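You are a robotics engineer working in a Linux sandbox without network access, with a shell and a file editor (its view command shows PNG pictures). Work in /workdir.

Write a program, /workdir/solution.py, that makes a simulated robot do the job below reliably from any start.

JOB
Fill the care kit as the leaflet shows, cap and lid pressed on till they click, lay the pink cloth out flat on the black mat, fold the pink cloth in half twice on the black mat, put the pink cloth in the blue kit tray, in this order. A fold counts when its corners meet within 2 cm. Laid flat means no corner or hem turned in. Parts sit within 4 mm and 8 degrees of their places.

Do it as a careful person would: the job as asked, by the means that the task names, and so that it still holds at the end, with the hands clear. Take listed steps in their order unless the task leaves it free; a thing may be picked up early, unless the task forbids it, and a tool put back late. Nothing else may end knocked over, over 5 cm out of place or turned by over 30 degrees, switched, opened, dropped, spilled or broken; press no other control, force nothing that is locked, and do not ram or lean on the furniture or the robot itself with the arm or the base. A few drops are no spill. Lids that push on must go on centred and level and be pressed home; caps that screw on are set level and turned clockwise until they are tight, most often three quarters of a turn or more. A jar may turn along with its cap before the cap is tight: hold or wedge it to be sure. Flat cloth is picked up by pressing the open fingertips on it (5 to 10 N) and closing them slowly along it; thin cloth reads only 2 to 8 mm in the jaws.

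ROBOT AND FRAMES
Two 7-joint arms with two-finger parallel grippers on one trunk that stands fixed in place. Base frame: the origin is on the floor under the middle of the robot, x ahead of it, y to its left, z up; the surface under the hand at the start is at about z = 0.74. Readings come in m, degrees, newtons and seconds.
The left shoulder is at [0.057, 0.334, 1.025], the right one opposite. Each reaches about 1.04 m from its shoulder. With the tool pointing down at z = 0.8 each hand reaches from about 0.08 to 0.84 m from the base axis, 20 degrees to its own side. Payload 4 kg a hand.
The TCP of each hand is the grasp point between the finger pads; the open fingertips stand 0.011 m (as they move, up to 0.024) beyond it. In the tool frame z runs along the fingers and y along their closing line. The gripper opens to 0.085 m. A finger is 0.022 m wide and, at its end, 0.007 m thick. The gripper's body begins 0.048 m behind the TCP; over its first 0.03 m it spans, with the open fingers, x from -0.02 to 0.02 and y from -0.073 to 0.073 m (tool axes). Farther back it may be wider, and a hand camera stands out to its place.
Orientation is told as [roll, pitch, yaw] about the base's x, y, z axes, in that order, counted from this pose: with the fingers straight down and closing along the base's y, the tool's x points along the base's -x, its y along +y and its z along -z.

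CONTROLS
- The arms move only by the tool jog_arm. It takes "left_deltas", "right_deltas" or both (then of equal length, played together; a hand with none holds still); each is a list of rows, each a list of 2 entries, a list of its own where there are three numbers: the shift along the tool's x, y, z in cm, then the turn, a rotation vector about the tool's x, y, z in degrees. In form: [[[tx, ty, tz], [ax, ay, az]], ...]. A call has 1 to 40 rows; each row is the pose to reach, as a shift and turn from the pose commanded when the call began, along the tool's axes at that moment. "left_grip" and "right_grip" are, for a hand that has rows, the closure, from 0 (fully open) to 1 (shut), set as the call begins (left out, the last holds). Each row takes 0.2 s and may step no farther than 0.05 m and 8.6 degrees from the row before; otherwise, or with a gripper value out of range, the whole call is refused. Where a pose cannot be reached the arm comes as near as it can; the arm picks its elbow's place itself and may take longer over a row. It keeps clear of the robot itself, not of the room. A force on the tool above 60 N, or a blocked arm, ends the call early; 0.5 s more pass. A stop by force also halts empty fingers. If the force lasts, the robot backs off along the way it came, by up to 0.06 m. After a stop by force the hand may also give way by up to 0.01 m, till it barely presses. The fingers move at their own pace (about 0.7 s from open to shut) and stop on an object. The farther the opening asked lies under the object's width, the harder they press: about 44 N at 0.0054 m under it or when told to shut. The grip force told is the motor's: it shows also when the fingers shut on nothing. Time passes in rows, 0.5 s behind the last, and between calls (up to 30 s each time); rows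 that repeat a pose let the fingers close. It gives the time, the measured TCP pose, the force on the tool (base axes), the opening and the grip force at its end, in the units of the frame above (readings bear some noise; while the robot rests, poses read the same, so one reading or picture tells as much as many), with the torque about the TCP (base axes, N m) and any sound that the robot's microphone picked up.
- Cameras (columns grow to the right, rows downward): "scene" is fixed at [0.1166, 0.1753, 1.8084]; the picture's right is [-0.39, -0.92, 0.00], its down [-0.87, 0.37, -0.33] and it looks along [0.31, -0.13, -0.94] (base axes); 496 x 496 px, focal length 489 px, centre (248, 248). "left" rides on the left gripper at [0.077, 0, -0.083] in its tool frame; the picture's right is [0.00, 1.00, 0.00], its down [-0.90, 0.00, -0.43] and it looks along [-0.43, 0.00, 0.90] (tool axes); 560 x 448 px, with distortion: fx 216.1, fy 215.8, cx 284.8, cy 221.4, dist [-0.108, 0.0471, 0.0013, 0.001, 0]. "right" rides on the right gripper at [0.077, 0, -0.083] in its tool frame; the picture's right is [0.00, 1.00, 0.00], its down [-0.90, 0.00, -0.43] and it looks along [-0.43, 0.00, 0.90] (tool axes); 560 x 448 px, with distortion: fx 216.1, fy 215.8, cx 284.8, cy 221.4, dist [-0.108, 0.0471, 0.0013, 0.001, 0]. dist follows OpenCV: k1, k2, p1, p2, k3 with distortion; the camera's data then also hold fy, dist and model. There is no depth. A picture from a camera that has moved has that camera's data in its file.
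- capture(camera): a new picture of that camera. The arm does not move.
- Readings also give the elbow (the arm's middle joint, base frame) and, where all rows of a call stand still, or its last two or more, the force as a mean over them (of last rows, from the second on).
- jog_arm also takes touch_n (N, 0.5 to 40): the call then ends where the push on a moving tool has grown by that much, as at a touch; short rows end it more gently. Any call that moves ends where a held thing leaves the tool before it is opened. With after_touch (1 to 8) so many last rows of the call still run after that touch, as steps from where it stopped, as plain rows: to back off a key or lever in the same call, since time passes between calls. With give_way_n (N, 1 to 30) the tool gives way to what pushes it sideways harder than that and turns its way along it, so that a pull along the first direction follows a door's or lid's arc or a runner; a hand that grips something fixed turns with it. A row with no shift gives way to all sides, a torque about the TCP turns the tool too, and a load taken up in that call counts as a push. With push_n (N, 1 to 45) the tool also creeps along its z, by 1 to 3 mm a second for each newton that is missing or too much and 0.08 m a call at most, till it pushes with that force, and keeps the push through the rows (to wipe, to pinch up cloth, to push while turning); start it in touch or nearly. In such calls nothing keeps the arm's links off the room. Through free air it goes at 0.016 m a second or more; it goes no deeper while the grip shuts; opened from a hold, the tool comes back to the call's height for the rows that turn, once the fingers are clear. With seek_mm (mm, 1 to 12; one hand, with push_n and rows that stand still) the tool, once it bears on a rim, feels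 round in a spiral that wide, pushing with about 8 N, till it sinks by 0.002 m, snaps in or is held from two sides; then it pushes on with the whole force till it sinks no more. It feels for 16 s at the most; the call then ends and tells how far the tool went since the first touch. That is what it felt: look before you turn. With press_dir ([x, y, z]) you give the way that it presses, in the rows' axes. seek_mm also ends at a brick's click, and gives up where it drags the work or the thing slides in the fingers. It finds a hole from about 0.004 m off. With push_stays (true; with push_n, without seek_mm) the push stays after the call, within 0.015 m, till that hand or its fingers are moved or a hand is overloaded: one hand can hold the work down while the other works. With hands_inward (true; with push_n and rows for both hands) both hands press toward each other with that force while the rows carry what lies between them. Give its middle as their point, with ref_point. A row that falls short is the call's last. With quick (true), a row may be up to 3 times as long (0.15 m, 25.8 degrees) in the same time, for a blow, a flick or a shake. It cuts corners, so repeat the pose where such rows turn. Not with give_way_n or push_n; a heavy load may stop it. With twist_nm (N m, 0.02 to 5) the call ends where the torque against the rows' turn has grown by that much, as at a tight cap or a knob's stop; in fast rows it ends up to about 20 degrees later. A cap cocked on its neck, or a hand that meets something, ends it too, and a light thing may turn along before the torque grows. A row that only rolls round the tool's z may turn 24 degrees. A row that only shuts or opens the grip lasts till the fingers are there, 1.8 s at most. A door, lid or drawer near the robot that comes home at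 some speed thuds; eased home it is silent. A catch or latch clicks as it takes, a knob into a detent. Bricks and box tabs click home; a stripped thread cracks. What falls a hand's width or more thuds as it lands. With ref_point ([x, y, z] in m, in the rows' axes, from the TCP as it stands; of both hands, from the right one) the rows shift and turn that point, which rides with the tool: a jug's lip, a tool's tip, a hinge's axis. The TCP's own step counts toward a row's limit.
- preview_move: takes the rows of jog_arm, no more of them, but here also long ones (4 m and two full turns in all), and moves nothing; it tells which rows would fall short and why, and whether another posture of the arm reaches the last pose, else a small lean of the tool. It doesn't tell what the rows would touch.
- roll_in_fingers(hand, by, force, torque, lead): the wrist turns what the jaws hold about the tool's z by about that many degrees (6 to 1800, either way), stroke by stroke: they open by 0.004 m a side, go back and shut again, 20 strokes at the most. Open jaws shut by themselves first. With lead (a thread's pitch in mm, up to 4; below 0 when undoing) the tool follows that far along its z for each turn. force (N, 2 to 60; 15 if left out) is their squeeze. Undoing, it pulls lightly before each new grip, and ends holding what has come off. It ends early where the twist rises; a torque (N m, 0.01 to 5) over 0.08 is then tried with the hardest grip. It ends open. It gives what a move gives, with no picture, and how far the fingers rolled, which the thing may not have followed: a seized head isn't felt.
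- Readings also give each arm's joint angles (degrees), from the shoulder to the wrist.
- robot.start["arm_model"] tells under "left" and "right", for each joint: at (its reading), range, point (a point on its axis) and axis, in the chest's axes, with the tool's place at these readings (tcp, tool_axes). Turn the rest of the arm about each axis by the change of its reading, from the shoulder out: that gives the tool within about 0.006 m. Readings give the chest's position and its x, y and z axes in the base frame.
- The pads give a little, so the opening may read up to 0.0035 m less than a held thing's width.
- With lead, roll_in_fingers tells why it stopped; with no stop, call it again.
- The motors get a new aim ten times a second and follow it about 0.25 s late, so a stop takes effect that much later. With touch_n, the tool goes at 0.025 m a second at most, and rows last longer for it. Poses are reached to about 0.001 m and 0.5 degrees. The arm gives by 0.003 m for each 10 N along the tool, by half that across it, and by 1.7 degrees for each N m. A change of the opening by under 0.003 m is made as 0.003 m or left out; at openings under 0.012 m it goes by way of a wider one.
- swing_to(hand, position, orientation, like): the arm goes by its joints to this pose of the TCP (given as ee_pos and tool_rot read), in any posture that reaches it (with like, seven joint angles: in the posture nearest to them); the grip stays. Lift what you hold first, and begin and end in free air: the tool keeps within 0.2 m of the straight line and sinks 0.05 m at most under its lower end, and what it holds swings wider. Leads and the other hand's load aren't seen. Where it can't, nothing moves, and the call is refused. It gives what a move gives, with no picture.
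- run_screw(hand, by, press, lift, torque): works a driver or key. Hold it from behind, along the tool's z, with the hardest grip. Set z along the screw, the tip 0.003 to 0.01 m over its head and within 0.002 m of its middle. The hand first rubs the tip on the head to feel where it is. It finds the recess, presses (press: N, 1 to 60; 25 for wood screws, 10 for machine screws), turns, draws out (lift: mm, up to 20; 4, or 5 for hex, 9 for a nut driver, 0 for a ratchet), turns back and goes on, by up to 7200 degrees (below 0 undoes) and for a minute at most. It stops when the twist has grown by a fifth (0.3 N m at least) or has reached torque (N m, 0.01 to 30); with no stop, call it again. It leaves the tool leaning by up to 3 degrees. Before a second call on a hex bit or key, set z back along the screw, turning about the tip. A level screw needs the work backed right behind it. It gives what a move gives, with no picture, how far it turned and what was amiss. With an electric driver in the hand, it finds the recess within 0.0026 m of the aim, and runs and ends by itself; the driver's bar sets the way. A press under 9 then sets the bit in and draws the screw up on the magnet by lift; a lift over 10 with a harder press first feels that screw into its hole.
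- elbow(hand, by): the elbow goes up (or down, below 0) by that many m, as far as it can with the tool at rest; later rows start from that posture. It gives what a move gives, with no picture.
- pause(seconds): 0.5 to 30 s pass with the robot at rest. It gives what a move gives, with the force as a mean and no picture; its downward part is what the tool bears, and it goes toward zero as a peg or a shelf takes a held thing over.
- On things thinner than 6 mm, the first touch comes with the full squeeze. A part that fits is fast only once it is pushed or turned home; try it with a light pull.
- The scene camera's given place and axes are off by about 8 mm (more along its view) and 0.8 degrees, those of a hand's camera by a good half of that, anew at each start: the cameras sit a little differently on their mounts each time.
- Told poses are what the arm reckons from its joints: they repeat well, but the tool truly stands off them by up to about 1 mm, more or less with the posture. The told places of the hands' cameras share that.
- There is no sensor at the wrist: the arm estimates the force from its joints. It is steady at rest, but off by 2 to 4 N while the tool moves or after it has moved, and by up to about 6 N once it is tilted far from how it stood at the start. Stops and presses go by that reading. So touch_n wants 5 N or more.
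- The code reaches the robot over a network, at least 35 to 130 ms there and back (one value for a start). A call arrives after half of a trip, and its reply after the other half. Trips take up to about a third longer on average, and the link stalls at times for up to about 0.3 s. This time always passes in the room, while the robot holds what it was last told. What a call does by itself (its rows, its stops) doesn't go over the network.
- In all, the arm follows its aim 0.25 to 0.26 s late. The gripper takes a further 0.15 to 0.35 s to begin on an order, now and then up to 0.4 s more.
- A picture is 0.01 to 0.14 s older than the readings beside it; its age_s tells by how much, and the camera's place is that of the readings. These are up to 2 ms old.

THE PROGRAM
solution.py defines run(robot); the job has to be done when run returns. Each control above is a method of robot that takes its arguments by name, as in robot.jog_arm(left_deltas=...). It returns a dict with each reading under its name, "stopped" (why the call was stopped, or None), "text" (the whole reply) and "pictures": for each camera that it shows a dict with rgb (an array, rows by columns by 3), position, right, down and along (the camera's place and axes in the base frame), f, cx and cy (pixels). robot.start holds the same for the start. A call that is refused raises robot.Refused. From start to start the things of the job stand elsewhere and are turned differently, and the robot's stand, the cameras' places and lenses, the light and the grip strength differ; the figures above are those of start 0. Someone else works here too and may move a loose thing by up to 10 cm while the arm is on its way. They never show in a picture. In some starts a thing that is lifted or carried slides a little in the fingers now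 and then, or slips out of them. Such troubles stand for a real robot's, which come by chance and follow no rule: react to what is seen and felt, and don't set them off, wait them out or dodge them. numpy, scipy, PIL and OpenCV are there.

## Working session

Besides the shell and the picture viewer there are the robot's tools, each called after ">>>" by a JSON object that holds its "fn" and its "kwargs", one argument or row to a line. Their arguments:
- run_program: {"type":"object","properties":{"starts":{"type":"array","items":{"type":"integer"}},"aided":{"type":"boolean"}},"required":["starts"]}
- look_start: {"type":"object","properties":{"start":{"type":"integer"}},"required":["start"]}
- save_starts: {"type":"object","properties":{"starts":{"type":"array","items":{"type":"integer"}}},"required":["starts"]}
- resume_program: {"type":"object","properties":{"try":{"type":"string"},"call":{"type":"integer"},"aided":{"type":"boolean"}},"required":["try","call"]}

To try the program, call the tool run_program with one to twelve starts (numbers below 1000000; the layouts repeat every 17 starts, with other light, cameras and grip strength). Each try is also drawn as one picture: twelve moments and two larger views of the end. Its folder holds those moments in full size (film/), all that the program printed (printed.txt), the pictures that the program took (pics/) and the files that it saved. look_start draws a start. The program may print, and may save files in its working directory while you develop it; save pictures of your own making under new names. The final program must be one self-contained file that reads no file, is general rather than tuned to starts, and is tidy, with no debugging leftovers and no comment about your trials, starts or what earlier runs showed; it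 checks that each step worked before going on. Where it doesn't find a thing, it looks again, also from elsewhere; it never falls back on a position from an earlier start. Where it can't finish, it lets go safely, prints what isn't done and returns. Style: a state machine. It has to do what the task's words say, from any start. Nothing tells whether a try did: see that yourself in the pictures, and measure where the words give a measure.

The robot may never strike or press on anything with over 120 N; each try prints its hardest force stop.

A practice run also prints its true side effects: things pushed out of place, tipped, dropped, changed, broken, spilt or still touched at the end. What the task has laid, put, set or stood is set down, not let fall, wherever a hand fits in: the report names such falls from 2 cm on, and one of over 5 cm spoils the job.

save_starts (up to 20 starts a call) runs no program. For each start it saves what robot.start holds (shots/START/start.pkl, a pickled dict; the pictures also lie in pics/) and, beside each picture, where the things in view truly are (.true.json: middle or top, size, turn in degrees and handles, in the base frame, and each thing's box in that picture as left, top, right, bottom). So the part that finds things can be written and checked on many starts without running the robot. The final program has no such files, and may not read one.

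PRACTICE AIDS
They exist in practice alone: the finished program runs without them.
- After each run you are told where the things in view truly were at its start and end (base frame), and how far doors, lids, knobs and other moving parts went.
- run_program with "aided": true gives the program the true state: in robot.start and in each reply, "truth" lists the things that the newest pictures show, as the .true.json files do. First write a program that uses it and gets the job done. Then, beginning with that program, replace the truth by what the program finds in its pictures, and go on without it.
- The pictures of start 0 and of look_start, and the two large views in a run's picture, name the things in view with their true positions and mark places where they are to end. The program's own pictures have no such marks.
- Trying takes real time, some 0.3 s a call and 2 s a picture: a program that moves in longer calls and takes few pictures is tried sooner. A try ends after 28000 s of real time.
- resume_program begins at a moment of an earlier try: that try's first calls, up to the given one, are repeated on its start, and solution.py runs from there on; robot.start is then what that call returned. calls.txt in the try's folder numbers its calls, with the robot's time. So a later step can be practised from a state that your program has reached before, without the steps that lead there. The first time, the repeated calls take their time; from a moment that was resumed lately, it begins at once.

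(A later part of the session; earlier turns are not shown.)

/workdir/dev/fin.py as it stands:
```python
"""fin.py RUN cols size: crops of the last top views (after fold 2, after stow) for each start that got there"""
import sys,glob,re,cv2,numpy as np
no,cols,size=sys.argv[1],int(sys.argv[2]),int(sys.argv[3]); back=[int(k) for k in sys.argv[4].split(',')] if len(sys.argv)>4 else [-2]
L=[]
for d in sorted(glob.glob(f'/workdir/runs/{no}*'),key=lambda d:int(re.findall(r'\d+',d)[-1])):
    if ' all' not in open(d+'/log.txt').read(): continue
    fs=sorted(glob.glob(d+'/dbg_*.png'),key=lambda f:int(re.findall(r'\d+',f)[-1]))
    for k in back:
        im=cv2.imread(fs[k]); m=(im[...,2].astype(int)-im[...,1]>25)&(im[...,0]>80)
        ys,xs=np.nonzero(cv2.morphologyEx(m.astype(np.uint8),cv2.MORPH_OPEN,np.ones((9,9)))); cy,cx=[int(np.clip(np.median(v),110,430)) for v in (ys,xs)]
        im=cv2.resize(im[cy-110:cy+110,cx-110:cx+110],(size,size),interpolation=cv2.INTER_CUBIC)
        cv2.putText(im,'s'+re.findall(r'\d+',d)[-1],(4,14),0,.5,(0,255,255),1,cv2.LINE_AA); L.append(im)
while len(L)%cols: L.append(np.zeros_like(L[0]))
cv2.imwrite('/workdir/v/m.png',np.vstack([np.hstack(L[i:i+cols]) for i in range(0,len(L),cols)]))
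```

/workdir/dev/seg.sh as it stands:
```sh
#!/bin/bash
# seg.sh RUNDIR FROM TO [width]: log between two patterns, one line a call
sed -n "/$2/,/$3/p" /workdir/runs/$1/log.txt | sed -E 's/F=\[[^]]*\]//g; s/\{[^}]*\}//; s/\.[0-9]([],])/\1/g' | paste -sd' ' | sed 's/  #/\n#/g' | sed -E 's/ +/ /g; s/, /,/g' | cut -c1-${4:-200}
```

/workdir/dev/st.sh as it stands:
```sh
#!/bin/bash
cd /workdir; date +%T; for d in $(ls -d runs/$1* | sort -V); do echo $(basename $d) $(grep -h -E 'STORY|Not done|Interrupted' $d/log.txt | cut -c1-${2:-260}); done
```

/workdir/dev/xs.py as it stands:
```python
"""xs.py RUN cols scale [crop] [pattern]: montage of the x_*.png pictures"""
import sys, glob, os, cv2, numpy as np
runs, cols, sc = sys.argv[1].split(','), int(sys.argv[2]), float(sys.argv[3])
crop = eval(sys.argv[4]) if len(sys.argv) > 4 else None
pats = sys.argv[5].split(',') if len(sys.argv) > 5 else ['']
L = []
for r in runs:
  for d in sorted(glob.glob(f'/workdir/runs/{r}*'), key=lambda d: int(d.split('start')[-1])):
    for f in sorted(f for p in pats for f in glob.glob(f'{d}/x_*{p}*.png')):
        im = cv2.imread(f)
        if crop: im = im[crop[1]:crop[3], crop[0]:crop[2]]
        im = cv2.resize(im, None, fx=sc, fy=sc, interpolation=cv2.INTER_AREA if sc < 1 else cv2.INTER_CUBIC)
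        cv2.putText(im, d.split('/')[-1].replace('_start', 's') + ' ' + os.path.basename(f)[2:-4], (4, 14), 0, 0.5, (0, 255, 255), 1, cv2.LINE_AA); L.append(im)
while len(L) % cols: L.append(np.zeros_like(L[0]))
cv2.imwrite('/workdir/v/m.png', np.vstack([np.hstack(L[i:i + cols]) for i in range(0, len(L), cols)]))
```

>>> {"fn": "run_program", "kwargs": {
  "starts": [34,35,36,37,38,39,40,42,44,45,47,49],
  "aided": true
}}

```text
start 34: the program ran to its end; ended at 392 s after 186 calls; force stops 0; side effects: none; picture: runs/082_start34/film.png
truly, at the start (base frame, m): blue mist bottle middle [0.601, -0.232, 0.784], turned 94.0 degrees; red dust blower middle [0.495, -0.209, 0.784], turned -121.0 degrees; silver polish tin middle [0.441, -0.307, 0.755], turned -40.0 degrees; brown dropper bottle middle [0.392, -0.384, 0.774], turned 151.0 degrees; green swab tube middle [0.347, -0.295, 0.773], turned 128.0 degrees; yellow port brush middle [0.363, -0.202, 0.77], turned -70.0 degrees; orange pump cap middle [0.425, -0.206, 0.754], turned 145.0 degrees; purple tin lid middle [0.556, -0.295, 0.745], turned -92.0 degrees; pink cloth middle [0.764, 0.414, 0.763], its own corners [[0.812, 0.325, 0.758], [0.776, 0.429, 0.74], [0.773, 0.482, 0.758], [0.72, 0.356, 0.741]], 22% lying open; black mat top [0.482, 0.28, 0.74], turned -90.0 degrees; kit case top [0.522, -0.06, 0.744], turned -90.0 degrees; blue kit tray middle [0.475, -0.06, 0.752], turned -90.0 degrees; care kit leaflet middle [0.767, 0.065, 0.873], turned -81.0 degrees; pocketed middle frame middle [0.497, -0.475, 0.756], turned -90.0 degrees
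truly, at the end (base frame, m): blue mist bottle middle [0.601, -0.232, 0.784], turned 94.0 degrees; red dust blower middle [0.495, -0.209, 0.784], turned -121.0 degrees; silver polish tin middle [0.441, -0.307, 0.755], turned -40.0 degrees; brown dropper bottle middle [0.392, -0.384, 0.774], turned 151.0 degrees; green swab tube middle [0.347, -0.295, 0.773], turned 128.0 degrees; yellow port brush middle [0.363, -0.202, 0.77], turned -70.0 degrees; orange pump cap middle [0.425, -0.206, 0.754], turned 145.0 degrees; purple tin lid middle [0.556, -0.295, 0.745], turned -92.0 degrees; pink cloth middle [0.524, -0.064, 0.747], its own corners [[0.461, 0.009, 0.745], [0.45, 0.008, 0.745], [0.448, 0.003, 0.746], [0.46, 0.0, 0.745]], 28% lying open; black mat top [0.482, 0.28, 0.74], turned -90.0 degrees; kit case top [0.522, -0.06, 0.744], turned -90.0 degrees; blue kit tray middle [0.475, -0.06, 0.752], turned -90.0 degrees; pocketed middle frame middle [0.497, -0.475, 0.756], turned -90.0 degrees; wide parts rest middle [0.497, -0.525, 0.746], turned -90.0 degrees; copper backed screen middle [0.497, -0.575, 0.754], turned -90.0 degrees; care kit leaflet middle [0.767, 0.065, 0.873], turned -81.0 degrees

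start 35: the program ran to its end; ended at 306 s after 150 calls; force stops 0; side effects: none; picture: runs/082_start35/film.png
truly, at the start (base frame, m): blue mist bottle middle [0.64, -0.586, 0.784], turned -158.0 degrees; red dust blower middle [0.722, -0.47, 0.784], turned 14.0 degrees; silver polish tin middle [0.545, -0.452, 0.755], turned -79.0 degrees; brown dropper bottle middle [0.488, -0.604, 0.774], turned -97.0 degrees; green swab tube middle [0.77, -0.336, 0.773], turned 16.0 degrees; yellow port brush middle [0.413, -0.551, 0.77], turned 40.0 degrees; orange pump cap middle [0.761, -0.394, 0.754], turned -22.0 degrees; purple tin lid middle [0.464, -0.476, 0.745], turned 54.0 degrees; pink cloth middle [0.831, 0.167, 0.76], its own corners [[0.852, 0.05, 0.764], [0.859, 0.173, 0.743], [0.851, 0.292, 0.741], [0.747, 0.095, 0.741]], 32% lying open; black mat top [0.582, 0.08, 0.74], turned -90.0 degrees; kit case top [0.622, -0.26, 0.744], turned -90.0 degrees; pocketed middle frame middle [0.597, -0.675, 0.756], turned -90.0 degrees; blue kit tray middle [0.575, -0.26, 0.752], turned -90.0 degrees; wide parts rest middle [0.597, -0.725, 0.746], turned -90.0 degrees; copper backed screen middle [0.597, -0.775, 0.754], turned -90.0 degrees
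truly, at the end (base frame, m): blue mist bottle middle [0.64, -0.586, 0.784], turned -158.0 degrees; red dust blower middle [0.722, -0.47, 0.784], turned 14.0 degrees; silver polish tin middle [0.545, -0.452, 0.755], turned -79.0 degrees; brown dropper bottle middle [0.488, -0.604, 0.774], turned -97.0 degrees; green swab tube middle [0.77, -0.336, 0.773], turned 16.0 degrees; yellow port brush middle [0.413, -0.551, 0.77], turned 40.0 degrees; orange pump cap middle [0.761, -0.394, 0.754], turned -22.0 degrees; purple tin lid middle [0.464, -0.476, 0.745], turned 54.0 degrees; pink cloth middle [0.628, -0.259, 0.746], its own corners [[0.559, -0.184, 0.745], [0.562, -0.18, 0.745], [0.558, -0.197, 0.748], [0.564, -0.198, 0.745]], 27% lying open; black mat top [0.582, 0.08, 0.74], turned -90.0 degrees; kit case top [0.622, -0.26, 0.744], turned -90.0 degrees; blue kit tray middle [0.575, -0.26, 0.752], turned -90.0 degrees; care kit leaflet middle [0.917, -0.226, 0.873], turned -86.0 degrees

start 36: the program ran to its end; ended at 336 s after 164 calls; force stops 0; side effects: none; picture: runs/082_start36/film.png
truly, at the start (base frame, m): blue mist bottle middle [0.28, -0.267, 0.784], turned -163.0 degrees; red dust blower middle [0.71, -0.289, 0.784], turned 144.0 degrees; silver polish tin middle [0.548, -0.338, 0.755], turned -1.0 degrees; brown dropper bottle middle [0.396, -0.37, 0.774], turned 179.0 degrees; green swab tube middle [0.798, -0.334, 0.773], turned 42.0 degrees; yellow port brush middle [0.572, -0.26, 0.77], turned -81.0 degrees; orange pump cap middle [0.325, -0.25, 0.754], turned 180.0 degrees; purple tin lid middle [0.44, -0.256, 0.745], turned -171.0 degrees; pink cloth middle [0.828, 0.313, 0.758], its own corners [[0.852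, 0.198, 0.759], [0.85, 0.307, 0.741], [0.872, 0.452, 0.741], [0.739, 0.273, 0.741]], 33% lying open; black mat top [0.482, 0.23, 0.74], turned -90.0 degrees; kit case top [0.522, -0.11, 0.744], turned -90.0 degrees; blue kit tray middle [0.475, -0.11, 0.752], turned -90.0 degrees; pocketed middle frame middle [0.497, -0.525, 0.756], turned -90.0 degrees; care kit leaflet middle [0.796, -0.019, 0.873], turned -93.0 degrees; wide parts rest middle [0.497, -0.575, 0.746], turned -90.0 degrees
truly, at the end (base frame, m): blue mist bottle middle [0.28, -0.267, 0.784], turned -163.0 degrees; red dust blower middle [0.71, -0.289, 0.784], turned 144.0 degrees; silver polish tin middle [0.548, -0.338, 0.755], turned -1.0 degrees; brown dropper bottle middle [0.396, -0.37, 0.774], turned 179.0 degrees; green swab tube middle [0.798, -0.334, 0.773], turned 42.0 degrees; yellow port brush middle [0.572, -0.26, 0.77], turned -81.0 degrees; orange pump cap middle [0.325, -0.25, 0.754], turned 180.0 degrees; purple tin lid middle [0.44, -0.256, 0.745], turned -171.0 degrees; pink cloth middle [0.525, -0.109, 0.748], its own corners [[0.46, -0.032, 0.745], [0.459, -0.032, 0.745], [0.455, -0.046, 0.746], [0.454, -0.052, 0.745]], 28% lying open; black mat top [0.482, 0.23, 0.74], turned -90.0 degrees; kit case top [0.522, -0.11, 0.744], turned -90.0 degrees; blue kit tray middle [0.475, -0.11, 0.752], turned -90.0 degrees; pocketed middle frame middle [0.497, -0.525, 0.756], turned -90.0 degrees; wide parts rest middle [0.497, -0.575, 0.746], turned -90.0 degrees; care kit leaflet middle [0.796, -0.019, 0.873], turned -93.0 degrees; copper backed screen middle [0.497, -0.625, 0.754], turned -90.0 degrees

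start 37: the program ran to its end; ended at 361 s after 177 calls; force stops 0; side effects: none; picture: runs/082_start37/film.png
truly, at the start (base frame, m): blue mist bottle middle [0.835, -0.209, 0.784], turned 68.0 degrees; red dust blower middle [0.511, -0.242, 0.784], turned 96.0 degrees; silver polish tin middle [0.466, -0.376, 0.755], turned 104.0 degrees; brown dropper bottle middle [0.673, -0.3, 0.774], turned -28.0 degrees; green swab tube middle [0.73, -0.399, 0.773], turned 77.0 degrees; yellow port brush middle [0.748, -0.28, 0.77], turned -160.0 degrees; orange pump cap middle [0.724, -0.223, 0.754], turned -98.0 degrees; purple tin lid middle [0.425, -0.245, 0.745], turned 171.0 degrees; pink cloth middle [0.874, 0.356, 0.759], its own corners [[0.921, 0.249, 0.772], [0.9, 0.357, 0.741], [0.894, 0.495, 0.741], [0.794, 0.322, 0.741]], 32% lying open; black mat top [0.582, 0.28, 0.74], turned -90.0 degrees; kit case top [0.622, -0.06, 0.744], turned -90.0 degrees; blue kit tray middle [0.575, -0.06, 0.752], turned -90.0 degrees; pocketed middle frame middle [0.597, -0.475, 0.756], turned -90.0 degrees; wide parts rest middle [0.597, -0.525, 0.746], turned -90.0 degrees
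truly, at the end (base frame, m): blue mist bottle middle [0.835, -0.209, 0.784], turned 68.0 degrees; red dust blower middle [0.511, -0.242, 0.784], turned 96.0 degrees; silver polish tin middle [0.466, -0.376, 0.755], turned 104.0 degrees; brown dropper bottle middle [0.673, -0.3, 0.774], turned -28.0 degrees; green swab tube middle [0.73, -0.399, 0.773], turned 77.0 degrees; yellow port brush middle [0.748, -0.28, 0.77], turned -160.0 degrees; orange pump cap middle [0.724, -0.223, 0.754], turned -98.0 degrees; purple tin lid middle [0.425, -0.245, 0.745], turned 171.0 degrees; pink cloth middle [0.583, 0.211, 0.744], its own corners [[0.514, 0.287, 0.741], [0.517, 0.288, 0.741], [0.5, 0.262, 0.741], [0.512, 0.259, 0.741]], 27% lying open; black mat top [0.582, 0.28, 0.74], turned -90.0 degrees; kit case top [0.622, -0.06, 0.744], turned -90.0 degrees; pocketed middle frame middle [0.597, -0.475, 0.756], turned -90.0 degrees; wide parts rest middle [0.597, -0.525, 0.746], turned -90.0 degrees; copper backed screen middle [0.597, -0.575, 0.754], turned -90.0 degrees; black loudspeaker middle [0.555, -0.661, 0.756], turned -90.0 degrees

start 38: the program ran to its end; ended at 278 s after 124 calls; force stops 0; side effects: none; picture: runs/082_start38/film.png
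truly, at the start (base frame, m): blue mist bottle middle [0.667, -0.325, 0.784], turned 26.0 degrees; red dust blower middle [0.36, -0.464, 0.784], turned -122.0 degrees; silver polish tin middle [0.509, -0.419, 0.755], turned -106.0 degrees; brown dropper bottle middle [0.722, -0.363, 0.774], turned 138.0 degrees; green swab tube middle [0.343, -0.313, 0.773], turned 98.0 degrees; yellow port brush middle [0.407, -0.317, 0.77], turned -125.0 degrees; orange pump cap middle [0.391, -0.374, 0.754], turned 13.0 degrees; purple tin lid middle [0.433, -0.427, 0.745], turned 180.0 degrees; pink cloth middle [0.724, 0.287, 0.76], its own corners [[0.809, 0.224, 0.753], [0.75, 0.306, 0.741], [0.715, 0.411, 0.741], [0.663, 0.206, 0.741]], 31% lying open; black mat top [0.432, 0.18, 0.74], turned -90.0 degrees; kit case top [0.472, -0.16, 0.744], turned -90.0 degrees; blue kit tray middle [0.425, -0.16, 0.752], turned -90.0 degrees; pocketed middle frame middle [0.447, -0.575, 0.756], turned -90.0 degrees; care kit leaflet middle [0.756, -0.023, 0.873], turned -92.0 degrees; wide parts rest middle [0.447, -0.625, 0.746], turned -90.0 degrees
truly, at the end (base frame, m): blue mist bottle middle [0.667, -0.325, 0.784], turned 26.0 degrees; red dust blower middle [0.36, -0.464, 0.784], turned -122.0 degrees; silver polish tin middle [0.509, -0.419, 0.755], turned -106.0 degrees; brown dropper bottle middle [0.722, -0.363, 0.774], turned 138.0 degrees; green swab tube middle [0.343, -0.313, 0.773], turned 98.0 degrees; yellow port brush middle [0.407, -0.317, 0.77], turned -125.0 degrees; orange pump cap middle [0.391, -0.374, 0.754], turned 13.0 degrees; purple tin lid middle [0.433, -0.427, 0.745], turned 180.0 degrees; pink cloth middle [0.499, 0.196, 0.741], its own corners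 [[0.647, 0.047, 0.741], [0.647, 0.345, 0.743], [0.35, 0.343, 0.741], [0.383, 0.077, 0.753]], 100% lying open; black mat top [0.432, 0.18, 0.74], turned -90.0 degrees; kit case top [0.472, -0.16, 0.744], turned -90.0 degrees; pocketed middle frame middle [0.447, -0.575, 0.756], turned -90.0 degrees; care kit leaflet middle [0.756, -0.023, 0.873], turned -92.0 degrees; wide parts rest middle [0.447, -0.625, 0.746], turned -90.0 degrees; blue kit tray middle [0.425, -0.16, 0.752], turned -90.0 degrees; copper backed screen middle [0.447, -0.675, 0.754], turned -90.0 degrees

start 39: the program ran to its end; ended at 327 s after 158 calls; force stops 0; side effects: none; picture: runs/082_start39/film.png
truly, at the start (base frame, m): blue mist bottle middle [0.727, -0.454, 0.784], turned -19.0 degrees; red dust blower middle [0.468, -0.354, 0.784], turned -44.0 degrees; silver polish tin middle [0.542, -0.328, 0.755], turned -11.0 degrees; brown dropper bottle middle [0.399, -0.375, 0.774], turned -124.0 degrees; green swab tube middle [0.391, -0.247, 0.773], turned 63.0 degrees; yellow port brush middle [0.618, -0.354, 0.77], turned 141.0 degrees; orange pump cap middle [0.694, -0.357, 0.754], turned 152.0 degrees; purple tin lid middle [0.505, -0.423, 0.745], turned -92.0 degrees; pink cloth middle [0.906, 0.298, 0.762], its own corners [[0.977, 0.191, 0.763], [0.917, 0.277, 0.741], [0.922, 0.397, 0.746], [0.844, 0.214, 0.741]], 29% lying open; black mat top [0.582, 0.18, 0.74], turned -90.0 degrees; kit case top [0.622, -0.16, 0.744], turned -90.0 degrees; blue kit tray middle [0.575, -0.16, 0.752], turned -90.0 degrees; pocketed middle frame middle [0.597, -0.575, 0.756], turned -90.0 degrees
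truly, at the end (base frame, m): blue mist bottle middle [0.727, -0.454, 0.784], turned -19.0 degrees; red dust blower middle [0.468, -0.354, 0.784], turned -44.0 degrees; silver polish tin middle [0.542, -0.328, 0.755], turned -11.0 degrees; brown dropper bottle middle [0.399, -0.375, 0.774], turned -124.0 degrees; green swab tube middle [0.391, -0.247, 0.773], turned 63.0 degrees; yellow port brush middle [0.618, -0.354, 0.77], turned 141.0 degrees; orange pump cap middle [0.694, -0.357, 0.754], turned 152.0 degrees; purple tin lid middle [0.505, -0.423, 0.745], turned -92.0 degrees; pink cloth middle [0.621, -0.159, 0.748], its own corners [[0.553, -0.079, 0.745], [0.556, -0.078, 0.745], [0.55, -0.098, 0.747], [0.562, -0.098, 0.745]], 27% lying open; black mat top [0.582, 0.18, 0.74], turned -90.0 degrees; kit case top [0.622, -0.16, 0.744], turned -90.0 degrees; blue kit tray middle [0.575, -0.16, 0.752], turned -90.0 degrees; care kit leaflet middle [0.902, -0.095, 0.873], turned -93.0 degrees; pocketed middle frame middle [0.597, -0.575, 0.756], turned -90.0 degrees; wide parts rest middle [0.597, -0.625, 0.746], turned -90.0 degrees

start 40: the program ran to its end; ended at 303 s after 146 calls; force stops 0; side effects: none; picture: runs/082_start40/film.png
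truly, at the start (base frame, m): blue mist bottle middle [0.586, -0.287, 0.784], turned 28.0 degrees; red dust blower middle [0.652, -0.44, 0.784], turned -96.0 degrees; silver polish tin middle [0.735, -0.428, 0.755], turned 74.0 degrees; brown dropper bottle middle [0.643, -0.256, 0.774], turned -45.0 degrees; green swab tube middle [0.421, -0.387, 0.773], turned 37.0 degrees; yellow port brush middle [0.515, -0.356, 0.77], turned 163.0 degrees; orange pump cap middle [0.465, -0.431, 0.754], turned -83.0 degrees; purple tin lid middle [0.457, -0.255, 0.745], turned 7.0 degrees; pink cloth middle [0.96, 0.333, 0.761], its own corners [[1.028, 0.234, 0.753], [0.98, 0.332, 0.74], [0.984, 0.478, 0.742], [0.868, 0.281, 0.741]], 32% lying open; black mat top [0.582, 0.23, 0.74], turned -90.0 degrees; kit case top [0.622, -0.11, 0.744], turned -90.0 degrees; blue kit tray middle [0.575, -0.11, 0.752], turned -90.0 degrees; pocketed middle frame middle [0.597, -0.525, 0.756], turned -90.0 degrees; wide parts rest middle [0.597, -0.575, 0.746], turned -90.0 degrees
truly, at the end (base frame, m): blue mist bottle middle [0.586, -0.287, 0.784], turned 28.0 degrees; red dust blower middle [0.652, -0.44, 0.784], turned -96.0 degrees; silver polish tin middle [0.735, -0.428, 0.755], turned 74.0 degrees; brown dropper bottle middle [0.643, -0.256, 0.774], turned -45.0 degrees; green swab tube middle [0.421, -0.387, 0.773], turned 37.0 degrees; yellow port brush middle [0.515, -0.356, 0.77], turned 163.0 degrees; orange pump cap middle [0.465, -0.431, 0.754], turned -83.0 degrees; purple tin lid middle [0.457, -0.255, 0.745], turned 7.0 degrees; pink cloth middle [0.623, -0.11, 0.749], its own corners [[0.548, -0.041, 0.745], [0.546, -0.04, 0.745], [0.546, -0.053, 0.746], [0.568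, -0.046, 0.745]], 27% lying open; black mat top [0.582, 0.23, 0.74], turned -90.0 degrees; kit case top [0.622, -0.11, 0.744], turned -90.0 degrees; blue kit tray middle [0.575, -0.11, 0.752], turned -90.0 degrees; pocketed middle frame middle [0.597, -0.525, 0.756], turned -90.0 degrees; care kit leaflet middle [0.884, -0.18, 0.873], turned -93.0 degrees; wide parts rest middle [0.597, -0.575, 0.746], turned -90.0 degrees; copper backed screen middle [0.597, -0.625, 0.754], turned -90.0 degrees

start 42: the program ran to its end; ended at 331 s after 158 calls; force stops 0; side effects: none; picture: runs/082_start42/film.png
truly, at the start (base frame, m): blue mist bottle middle [0.402, -0.414, 0.784], turned -170.0 degrees; red dust blower middle [0.828, -0.475, 0.784], turned -179.0 degrees; silver polish tin middle [0.51, -0.429, 0.755], turned 70.0 degrees; brown dropper bottle middle [0.594, -0.489, 0.774], turned 94.0 degrees; green swab tube middle [0.481, -0.512, 0.773], turned 101.0 degrees; yellow port brush middle [0.425, -0.539, 0.77], turned 131.0 degrees; orange pump cap middle [0.721, -0.572, 0.754], turned -76.0 degrees; purple tin lid middle [0.676, -0.473, 0.745], turned -156.0 degrees; pink cloth middle [0.903, 0.204, 0.759], its own corners [[0.99, 0.128, 0.76], [0.929, 0.21, 0.743], [0.917, 0.307, 0.762], [0.836, 0.125, 0.741]], 28% lying open; black mat top [0.582, 0.08, 0.74], turned -90.0 degrees; kit case top [0.622, -0.26, 0.744], turned -90.0 degrees; pocketed middle frame middle [0.597, -0.675, 0.756], turned -90.0 degrees; blue kit tray middle [0.575, -0.26, 0.752], turned -90.0 degrees; wide parts rest middle [0.597, -0.725, 0.746], turned -90.0 degrees; copper backed screen middle [0.597, -0.775, 0.754], turned -90.0 degrees
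truly, at the end (base frame, m): blue mist bottle middle [0.402, -0.414, 0.784], turned -170.0 degrees; red dust blower middle [0.828, -0.475, 0.784], turned -179.0 degrees; silver polish tin middle [0.51, -0.429, 0.755], turned 70.0 degrees; brown dropper bottle middle [0.594, -0.489, 0.774], turned 94.0 degrees; green swab tube middle [0.481, -0.512, 0.773], turned 101.0 degrees; yellow port brush middle [0.425, -0.539, 0.77], turned 131.0 degrees; orange pump cap middle [0.721, -0.572, 0.754], turned -76.0 degrees; purple tin lid middle [0.676, -0.473, 0.745], turned -156.0 degrees; pink cloth middle [0.626, -0.259, 0.747], its own corners [[0.563, -0.181, 0.745], [0.56, -0.181, 0.746], [0.555, -0.197, 0.748], [0.563, -0.196, 0.745]], 27% lying open; black mat top [0.582, 0.08, 0.74], turned -90.0 degrees; kit case top [0.622, -0.26, 0.744], turned -90.0 degrees; blue kit tray middle [0.575, -0.26, 0.752], turned -90.0 degrees; care kit leaflet middle [0.93, -0.197, 0.873], turned -84.0 degrees

start 44: the program ran to its end; ended at 313 s after 152 calls; force stops 0; side effects: none; picture: runs/082_start44/film.png
truly, at the start (base frame, m): blue mist bottle middle [0.547, -0.444, 0.784], turned 53.0 degrees; red dust blower middle [0.597, -0.54, 0.784], turned 103.0 degrees; silver polish tin middle [0.37, -0.381, 0.755], turned 77.0 degrees; brown dropper bottle middle [0.44, -0.344, 0.774], turned -90.0 degrees; green swab tube middle [0.519, -0.361, 0.773], turned 179.0 degrees; yellow port brush middle [0.394, -0.519, 0.77], turned -75.0 degrees; orange pump cap middle [0.426, -0.392, 0.754], turned 166.0 degrees; purple tin lid middle [0.459, -0.462, 0.745], turned 105.0 degrees; pink cloth middle [0.722, 0.238, 0.76], its own corners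 [[0.793, 0.149, 0.759], [0.749, 0.243, 0.742], [0.746, 0.331, 0.741], [0.647, 0.175, 0.741]], 27% lying open; black mat top [0.482, 0.13, 0.74], turned -90.0 degrees; kit case top [0.522, -0.21, 0.744], turned -90.0 degrees; pocketed middle frame middle [0.497, -0.625, 0.756], turned -90.0 degrees; blue kit tray middle [0.475, -0.21, 0.752], turned -90.0 degrees; wide parts rest middle [0.497, -0.675, 0.746], turned -90.0 degrees; copper backed screen middle [0.497, -0.725, 0.754], turned -90.0 degrees; care kit leaflet middle [0.782, -0.197, 0.873], turned -85.0 degrees
truly, at the end (base frame, m): blue mist bottle middle [0.547, -0.444, 0.784], turned 53.0 degrees; red dust blower middle [0.597, -0.54, 0.784], turned 103.0 degrees; silver polish tin middle [0.37, -0.381, 0.755], turned 77.0 degrees; brown dropper bottle middle [0.44, -0.344, 0.774], turned -90.0 degrees; green swab tube middle [0.519, -0.361, 0.773], turned 179.0 degrees; yellow port brush middle [0.394, -0.519, 0.77], turned -75.0 degrees; orange pump cap middle [0.426, -0.392, 0.754], turned 166.0 degrees; purple tin lid middle [0.459, -0.462, 0.745], turned 105.0 degrees; pink cloth middle [0.529, -0.203, 0.749], its own corners [[0.462, -0.122, 0.745], [0.475, -0.124, 0.746], [0.474, -0.135, 0.748], [0.464, -0.136, 0.745]], 27% lying open; black mat top [0.482, 0.13, 0.74], turned -90.0 degrees; kit case top [0.522, -0.21, 0.744], turned -90.0 degrees; blue kit tray middle [0.475, -0.21, 0.752], turned -90.0 degrees; care kit leaflet middle [0.782, -0.197, 0.873], turned -85.0 degrees; pocketed middle frame middle [0.497, -0.625, 0.756], turned -90.0 degrees; wide parts rest middle [0.497, -0.675, 0.746], turned -90.0 degrees; copper backed screen middle [0.497, -0.725, 0.754], turned -90.0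 degrees

start 45: the program ran to its end; ended at 365 s after 180 calls; force stops 0; side effects: none; picture: runs/082_start45/film.png
truly, at the start (base frame, m): blue mist bottle middle [0.368, -0.262, 0.784], turned -133.0 degrees; red dust blower middle [0.824, -0.315, 0.784], turned 137.0 degrees; silver polish tin middle [0.478, -0.392, 0.755], turned -115.0 degrees; brown dropper bottle middle [0.466, -0.25, 0.774], turned -156.0 degrees; green swab tube middle [0.539, -0.226, 0.773], turned 137.0 degrees; yellow port brush middle [0.374, -0.356, 0.77], turned 154.0 degrees; orange pump cap middle [0.637, -0.395, 0.754], turned 55.0 degrees; purple tin lid middle [0.616, -0.252, 0.745], turned -87.0 degrees; pink cloth middle [0.857, 0.332, 0.757], its own corners [[0.945, 0.227, 0.744], [0.908, 0.349, 0.743], [0.922, 0.438, 0.741], [0.73, 0.319, 0.741]], 37% lying open; black mat top [0.532, 0.28, 0.74], turned -90.0 degrees; kit case top [0.572, -0.06, 0.744], turned -90.0 degrees; blue kit tray middle [0.525, -0.06, 0.752], turned -90.0 degrees
truly, at the end (base frame, m): blue mist bottle middle [0.368, -0.262, 0.784], turned -133.0 degrees; red dust blower middle [0.824, -0.315, 0.784], turned 137.0 degrees; silver polish tin middle [0.478, -0.392, 0.755], turned -115.0 degrees; brown dropper bottle middle [0.466, -0.25, 0.774], turned -156.0 degrees; green swab tube middle [0.539, -0.226, 0.773], turned 137.0 degrees; yellow port brush middle [0.374, -0.356, 0.77], turned 154.0 degrees; orange pump cap middle [0.637, -0.395, 0.754], turned 55.0 degrees; purple tin lid middle [0.616, -0.252, 0.745], turned -87.0 degrees; pink cloth middle [0.577, -0.061, 0.749], its own corners [[0.508, 0.012, 0.745], [0.518, 0.014, 0.746], [0.517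, 0.007, 0.747], [0.506, -0.001, 0.745]], 25% lying open; black mat top [0.532, 0.28, 0.74], turned -90.0 degrees; kit case top [0.572, -0.06, 0.744], turned -90.0 degrees; blue kit tray middle [0.525, -0.06, 0.752], turned -90.0 degrees; pocketed middle frame middle [0.547, -0.475, 0.756], turned -90.0 degrees; wide parts rest middle [0.547, -0.525, 0.746], turned -90.0 degrees; copper backed screen middle [0.547, -0.575, 0.754], turned -90.0 degrees; care kit leaflet middle [0.862, 0.058, 0.873], turned -82.0 degrees

start 47: the program ran to its end; ended at 378 s after 206 calls; force stops 0; side effects: none; picture: runs/082_start47/film.png
truly, at the start (base frame, m): blue mist bottle middle [0.414, -0.303, 0.784], turned -168.0 degrees; red dust blower middle [0.722, -0.327, 0.784], turned 10.0 degrees; silver polish tin middle [0.465, -0.237, 0.755], turned -38.0 degrees; brown dropper bottle middle [0.58, -0.281, 0.774], turned -66.0 degrees; green swab tube middle [0.382, -0.113, 0.773], turned -156.0 degrees; yellow port brush middle [0.647, -0.263, 0.77], turned -47.0 degrees; orange pump cap middle [0.575, -0.377, 0.754], turned -152.0 degrees; purple tin lid middle [0.489, -0.345, 0.745], turned 131.0 degrees; pink cloth middle [0.9, 0.337, 0.762], its own corners [[0.965, 0.258, 0.758], [0.909, 0.336, 0.74], [0.902, 0.441, 0.758], [0.836, 0.232, 0.741]], 30% lying open; black mat top [0.582, 0.28, 0.74], turned -90.0 degrees; kit case top [0.622, -0.06, 0.744], turned -90.0 degrees; blue kit tray middle [0.575, -0.06, 0.752], turned -90.0 degrees; care kit leaflet middle [0.873, -0.004, 0.873], turned -79.0 degrees; pocketed middle frame middle [0.597, -0.475, 0.756], turned -90.0 degrees
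truly, at the end (base frame, m): blue mist bottle middle [0.414, -0.303, 0.784], turned -168.0 degrees; red dust blower middle [0.722, -0.327, 0.784], turned 10.0 degrees; silver polish tin middle [0.465, -0.237, 0.755], turned -38.0 degrees; brown dropper bottle middle [0.58, -0.281, 0.774], turned -66.0 degrees; green swab tube middle [0.382, -0.113, 0.773], turned -156.0 degrees; yellow port brush middle [0.647, -0.263, 0.77], turned -47.0 degrees; orange pump cap middle [0.575, -0.377, 0.754], turned -152.0 degrees; purple tin lid middle [0.489, -0.345, 0.745], turned 131.0 degrees; pink cloth middle [0.573, 0.203, 0.745], its own corners [[0.513, 0.287, 0.741], [0.51, 0.269, 0.741], [0.467, 0.213, 0.741], [0.489, 0.24, 0.741]], 31% lying open; black mat top [0.582, 0.28, 0.74], turned -90.0 degrees; kit case top [0.622, -0.06, 0.744], turned -90.0 degrees; pocketed middle frame middle [0.597, -0.475, 0.756], turned -90.0 degrees; wide parts rest middle [0.597, -0.525, 0.746], turned -90.0 degrees; copper backed screen middle [0.597, -0.575, 0.754], turned -90.0 degrees; black loudspeaker middle [0.555, -0.661, 0.756], turned -90.0 degrees

start 49: the program ran to its end; ended at 296 s after 144 calls; force stops 0; side effects: none; picture: runs/082_start49/film.png
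truly, at the start (base frame, m): blue mist bottle middle [0.567, -0.511, 0.784], turned 21.0 degrees; red dust blower middle [0.749, -0.408, 0.784], turned 55.0 degrees; silver polish tin middle [0.517, -0.391, 0.755], turned 47.0 degrees; brown dropper bottle middle [0.45, -0.441, 0.774], turned 30.0 degrees; green swab tube middle [0.416, -0.379, 0.773], turned -53.0 degrees; yellow port brush middle [0.63, -0.511, 0.77], turned -146.0 degrees; orange pump cap middle [0.615, -0.423, 0.754], turned 147.0 degrees; purple tin lid middle [0.449, -0.508, 0.745], turned -88.0 degrees; pink cloth middle [0.945, 0.246, 0.761], its own corners [[0.934, 0.134, 0.747], [0.957, 0.247, 0.74], [0.996, 0.334, 0.749], [0.838, 0.192, 0.741]], 31% lying open; black mat top [0.582, 0.13, 0.74], turned -90.0 degrees; kit case top [0.622, -0.21, 0.744], turned -90.0 degrees; blue kit tray middle [0.575, -0.21, 0.752], turned -90.0 degrees
truly, at the end (base frame, m): blue mist bottle middle [0.567, -0.511, 0.784], turned 21.0 degrees; red dust blower middle [0.749, -0.408, 0.784], turned 55.0 degrees; silver polish tin middle [0.517, -0.391, 0.755], turned 47.0 degrees; brown dropper bottle middle [0.45, -0.441, 0.774], turned 30.0 degrees; green swab tube middle [0.416, -0.379, 0.773], turned -53.0 degrees; yellow port brush middle [0.63, -0.511, 0.77], turned -146.0 degrees; orange pump cap middle [0.615, -0.423, 0.754], turned 147.0 degrees; purple tin lid middle [0.449, -0.508, 0.745], turned -88.0 degrees; pink cloth middle [0.618, -0.212, 0.749], its own corners [[0.55, -0.133, 0.745], [0.546, -0.136, 0.745], [0.575, -0.149, 0.748], [0.558, -0.152, 0.745]], 26% lying open; black mat top [0.582, 0.13, 0.74], turned -90.0 degrees; kit case top [0.622, -0.212, 0.744], turned -91.0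 degrees; blue kit tray middle [0.575, -0.212, 0.752], turned -91.0 degrees; care kit leaflet middle [0.917, -0.15, 0.873], turned -91.0 degrees; pocketed middle frame middle [0.597, -0.625, 0.756], turned -90.0 degrees
```

```bash
cd /workdir; dev/st.sh 082 420; python3 dev/tb.py 082; python3 dev/fin.py 082 6 300
```

```text
08:27:28
082_start34 STORY 22 D 36 D 56 D 65 S 72 S 73 S 81 S S 97 C 95 S 98 P2.1/2.4 J2.1/2.4 49 T-B[-4,-3][2,1] in2.0 h-0.3 h0.2 P8.4/3.2 J8.4/2.8 26 all22 [-14,2][-2,-17][-15,-2] F3.8 T3.8 26 all14 [-11,-1][-1,-9][-13,-6]
082_start35 STORY 30 D 75 S 89 S 95 S 95 S 95 I 96 C 96 P2.5/2.5 J2.5/2.5 49 T-B[-3,1][0,0] in2.0 h-0.2 h-3.0 h0.3 P2.0/3.1 J2.0/3.1 24 all17 [5,6][9,-10][5,6] F1.7 T1.7 25 all18 [3,4][5,-14][-1,-13]
082_start36 STORY 32 D 75 S 90 S 94 S 93 S 96 S 97 S 97 I 96 C 98 P2.2/1.9 J2.2/1.9 49 T-B[-1,1][3,1] in2.0 h-1.2 h-1.0 P1.9/3.3 J1.9/3.3 25 all22 [0,2][-7,-19][-1,-3] F1.9 T1.9 25 all21 [-1,0][-6,-20][-5,-14]
082_start37 STORY 30 D 68 S 41 D 60 S 83 S 84 S 83 S 88 S S 96 S 96 S 96 P2.4/2.0 J2.4/2.0 50 T-B[-2,5][1,11] in9.0 h-0.6 h-0.5 P2.4/2.0 h-2.4 P3.3 J2.0/3.5 27 all31 [3,1][-2,-28][-14,-25] REJECTED
082_start38 Not done: CAP STORY 28 D 37 D 65 S 88 S 95 S 95 S 97 I 98 S 98 S 98 I 98 C 95 S 98 I 98 S
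082_start39 STORY 29 D 74 S 88 S 87 S 94 S 96 S 96 S 96 I 97 P2.6/2.6 J2.6/2.6 49 T-B[-2,-3][2,-1] in9.0 h0.5 h-1.5 h-0.3 P1.9/3.5 J2.6/3.5 25 all21 [3,3][13,-15][10,0] F1.6 T1.6 26 all21 [3,1][9,-19][-3,-19]
082_start40 STORY 32 D 80 S 95 S 95 S 96 I 95 C 98 P2.4/2.0 J2.4/2.0 49 T-B[-1,3][0,0] in9.0 h-0.6 h-0.4 P2.7/2.7 J2.0/2.7 24 all22 [-2,3][19,-5][6,4] F2.0 T2.0 25 all23 [-2,1][20,-5][-2,-12]
082_start42 STORY 26 D 71 S 95 S 96 S 97 S 97 S 98 S 98 I 98 P2.4/2.0 J2.4/2.0 49 T-B[-2,1][8,12] in2.0 h0.8 h-2.8 h0.1 P1.7/4.1 J2.0/4.8 25 all16 [-4,1][0,-14][-6,-4] F2.0 T2.0 18 all18 [-3,0][0,-15][-8,-16]
082_start44 STORY 25 D 79 S S 94 S 94 I 98 C 96 P2.3/2.3 J2.3/2.3 49 T-B[-1,2][1,2] in9.0 h-1.1 h-0.2 P1.9/3.0 J1.9/4.2 24 all16 [10,0][5,-10][16,-2] F1.9 T1.9 25 all18 [13,-2][2,-14][12,-13]
082_start45 STORY 34 D 74 S S 84 S 91 S 90 S 92 S 90 S S 98 P2.0/2.3 J2.0/2.3 50 T-B[-1,2][-2,0] in9.0 h1.2 h0.3 P2.0/2.9 J2.0/3.5 25 all23 [11,3][-1,-14][16,2] F2.0 T2.0 24 all19 [10,2][-2,-13][9,-5]
082_start47 STORY 30 D 71 S 89 S 92 S 90 S 97 C 99 P1.9/2.5 J1.9/2.5 50 T-B[-1,5][-2,3] in2.0 h-0.6 h0.2 P1.5/0.0 h-3.9 P2.5 h0.1 P2.5 45 T-B[-27,-34][-11,26] h-0.7 h-1.0 P1.5/1.5 h1.0 P1.9 h-2.7 P3.1 J1.5/3.1 28 all87 [-3,-18][-24,-47][-46,-74] REJECTED
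082_start49 STORY 32 D 76 S 81 S 83 S 98 C 99 C 97 P2.2/2.2 J2.2/2.2 50 T-B[-1,6][-3,4] in9.0 h-1.0 h-4.5 h-0.7 P2.2/3.3 J3.7/3.7 25 all37 [-3,-3][11,-16][33,-9] F1.9 T1.5 4 all32 [-4,-3][8,-19][25,-16]
34 start(-4,-3)(2,1) push(-3,-4)(4,3) shut(4,-4)(8,8) lift(3,-3)(7,8) laid(-1,-4)(-2,-17) BB(-14,2)
35 start(-3,1)(0,0) push(-2,0)(1,2) shut(2,1)(6,3) lift(1,-3)(6,3) laid(0,0)(9,-10) BB(5,6)
36 start(-1,1)(3,1) push(0,0)(3,2) shut(2,-3)(2,14) lift(2,-5)(0,14) laid(-1,-5)(-7,-19) BB(0,2)
37 start(-2,5)(1,11) push(-2,5)(1,11) shut(-7,-17)(2,27) lift(-7,-17)(2,27) laid(-17,-26)(-2,-28) BB(3,1)
39 start(-2,-3)(2,-1) push(-1,-3)(3,1) shut(5,-6)(20,2) lift(7,-7)(20,2) laid(7,-3)(13,-15) BB(3,3)
40 start(-1,3)(0,0) push(0,1)(0,2) shut(5,2)(12,4) lift(5,-4)(10,3) laid(8,1)(19,-5) BB(-2,3)
42 start(-2,1)(8,12) push(-1,-2)(8,15) shut(1,0)(13,15) lift(1,-3)(13,15) laid(-2,-5)(0,-14) BB(-4,1)
44 start(-1,2)(1,2) push(0,1)(2,4) shut(5,-1)(12,2) lift(3,-5)(12,2) laid(6,-2)(5,-10) BB(10,0)
45 start(-1,2)(-2,0) push(-1,0)(-2,3) shut(6,0)(6,2) lift(4,-2)(6,1) laid(5,-1)(-1,-14) BB(11,3)
47 start(-1,5)(-2,3) push(-1,5)(-2,3) shut(4,1)(0,6) lift(4,1)(0,6)
49 start(-1,6)(-3,4) push(-4,-1)(-4,12) shut(-1,-1)(5,10) lift(-3,-8)(6,12) laid(36,-6)(11,-16) BB(-3,-3)
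```

View /workdir/v/m.png

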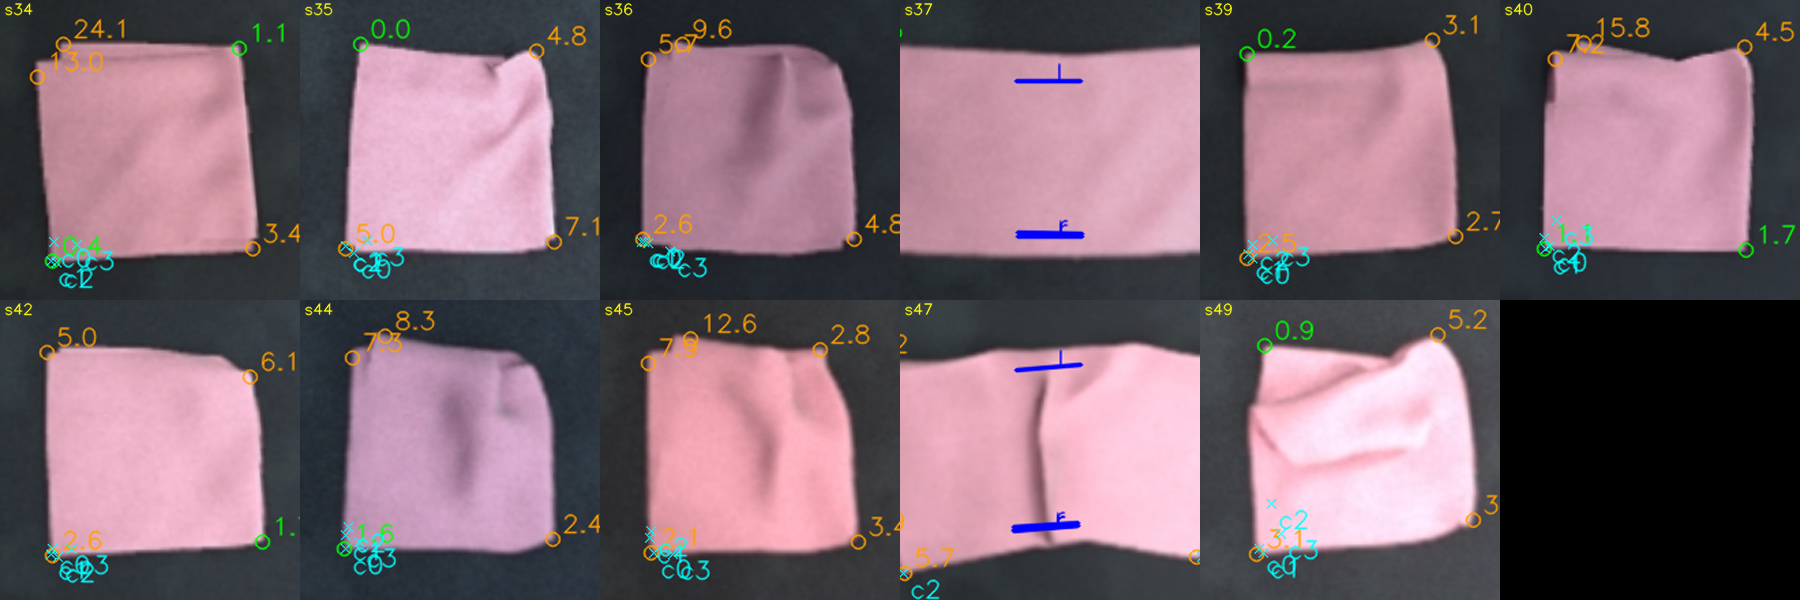

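```bash
cd /workdir; python3 dev/xs.py 082 6 1.5 "(180,170,380,350)" hangr; cp v/m.png v/a.png; python3 dev/xs.py 082 6 1.0 "(130,130,430,330)" lifted; python3 - <<'E'
import cv2,numpy as np
a,b=cv2.imread('/workdir/v/a.png'),cv2.imread('/workdir/v/m.png'); cv2.imwrite('/workdir/v/m.png',np.vstack([a,b]))
E
for s in 39 45 36; do dev/seg.sh 082_start$s "gather.*28" "STATE inspect" 260 | grep -v capture | sed -E 's/w=[0-9./]*//g' | cut -c1-200| head -6; done
```

```text
 gather [('left',[-0,-4,0],0,0.0019),('right',[180,-28,0],0,0.0035)] 
#130 t=271.0 l [628,151,804] [-0,-3,179]  r [503,150,801] [0,-28,0]  cloth [[-90,-150,4],[-75,92,1],[-68,85,2],[-70,-148,2]] 0.39 
#132 t=275.4 l [641,337,929] [0,-4,179]  r [513,333,925] [6,-33,0]  cloth [[-68,120,33],[-66,154,27],[-60,160,37],[-55,124,44]] 0.11 
#135 t=281.9 l [640,56,770] [0,-4,179]  r [516,59,773] [0,-28,-0]  cloth [[-67,10,1],[-62,12,1],[-54,8,3],[-54,-1,1]] 0.23 
#136 t=284.1 l [640,56,770] [0,-4,179]  r [516,59,773] [0,-28,-0]  cloth [[-69,4,1],[-65,8,1],[-58,6,3],[-57,-11,1]] 0.24 
#137 t=285.1 l [640,56,770] [0,-4,179]  r [516,59,773] [0,-28,-0]  cloth [[-69,4,1],[-65,8,1],[-58,6,3],[-57,-11,1]] 0.24 
 gather [('left',[0,-4,0],0,0.002),('right',[180,-28,0],0,0.0029)] 
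#152 t=308.9 l [582,249,804] [0,-4,-179]  r [454,251,805] [0,-28,0]  cloth [[-82,-142,1],[-76,92,1],[-72,90,2],[-76,-141,2]] 0.41 
#154 t=313.4 l [592,434,929] [0,-4,-179]  r [460,426,922] [17,-37,0]  cloth [[-63,145,32],[-46,146,30],[-45,160,39],[-63,127,46]] 0.1 
#157 t=319.7 l [592,154,770] [0,-4,-179]  r [463,158,772] [0,-28,-0]  cloth [[-63,4,2],[-52,6,3],[-45,3,4],[-64,-7,1]] 0.25 
#158 t=321.8 l [593,154,770] [0,-4,179]  r [463,157,772] [0,-28,0]  cloth [[-65,-1,1],[-54,2,2],[-49,1,3],[-66,-15,1]] 0.26 
#159 t=322.8 l [593,154,770] [0,-4,179]  r [463,154,768] [-0,-27,-0]  cloth [[-65,-1,1],[-54,2,2],[-49,1,3],[-66,-15,1]] 0.26 
 gather [('left',[-0,-4,0],0,0.0019),('right',[180,-28,0],0,0.0033)] 
#136 t=277.4 l [537,197,804] [0,-4,179]  r [403,197,801] [0,-28,-0]  cloth [[-75,-150,1],[-78,88,1],[-76,83,2],[-75,-136,4]] 0.4 
#138 t=284.5 l [543,385,929] [0,-4,179]  r [408,381,925] [9,-30,-0]  cloth [[-59,149,30],[-58,150,28],[-55,159,43],[-63,144,45]] 0.1 
#141 t=290.8 l [542,105,770] [0,-4,179]  r [409,105,768] [0,-28,-0]  cloth [[-63,6,1],[-63,8,1],[-64,2,3],[-70,-13,1]] 0.26 
#142 t=292.4 l [542,105,770] [0,-4,179]  r [409,105,767] [-0,-27,-0]  cloth [[-63,6,1],[-62,10,1],[-63,5,3],[-70,-13,1]] 0.26 
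#143 t=293.3 l [542,105,770] [0,-4,179]  r [409,106,768] [-0,-27,-0]  cloth [[-63,6,1],[-62,10,1],[-63,5,3],[-70,-13,1]] 0.26 
```

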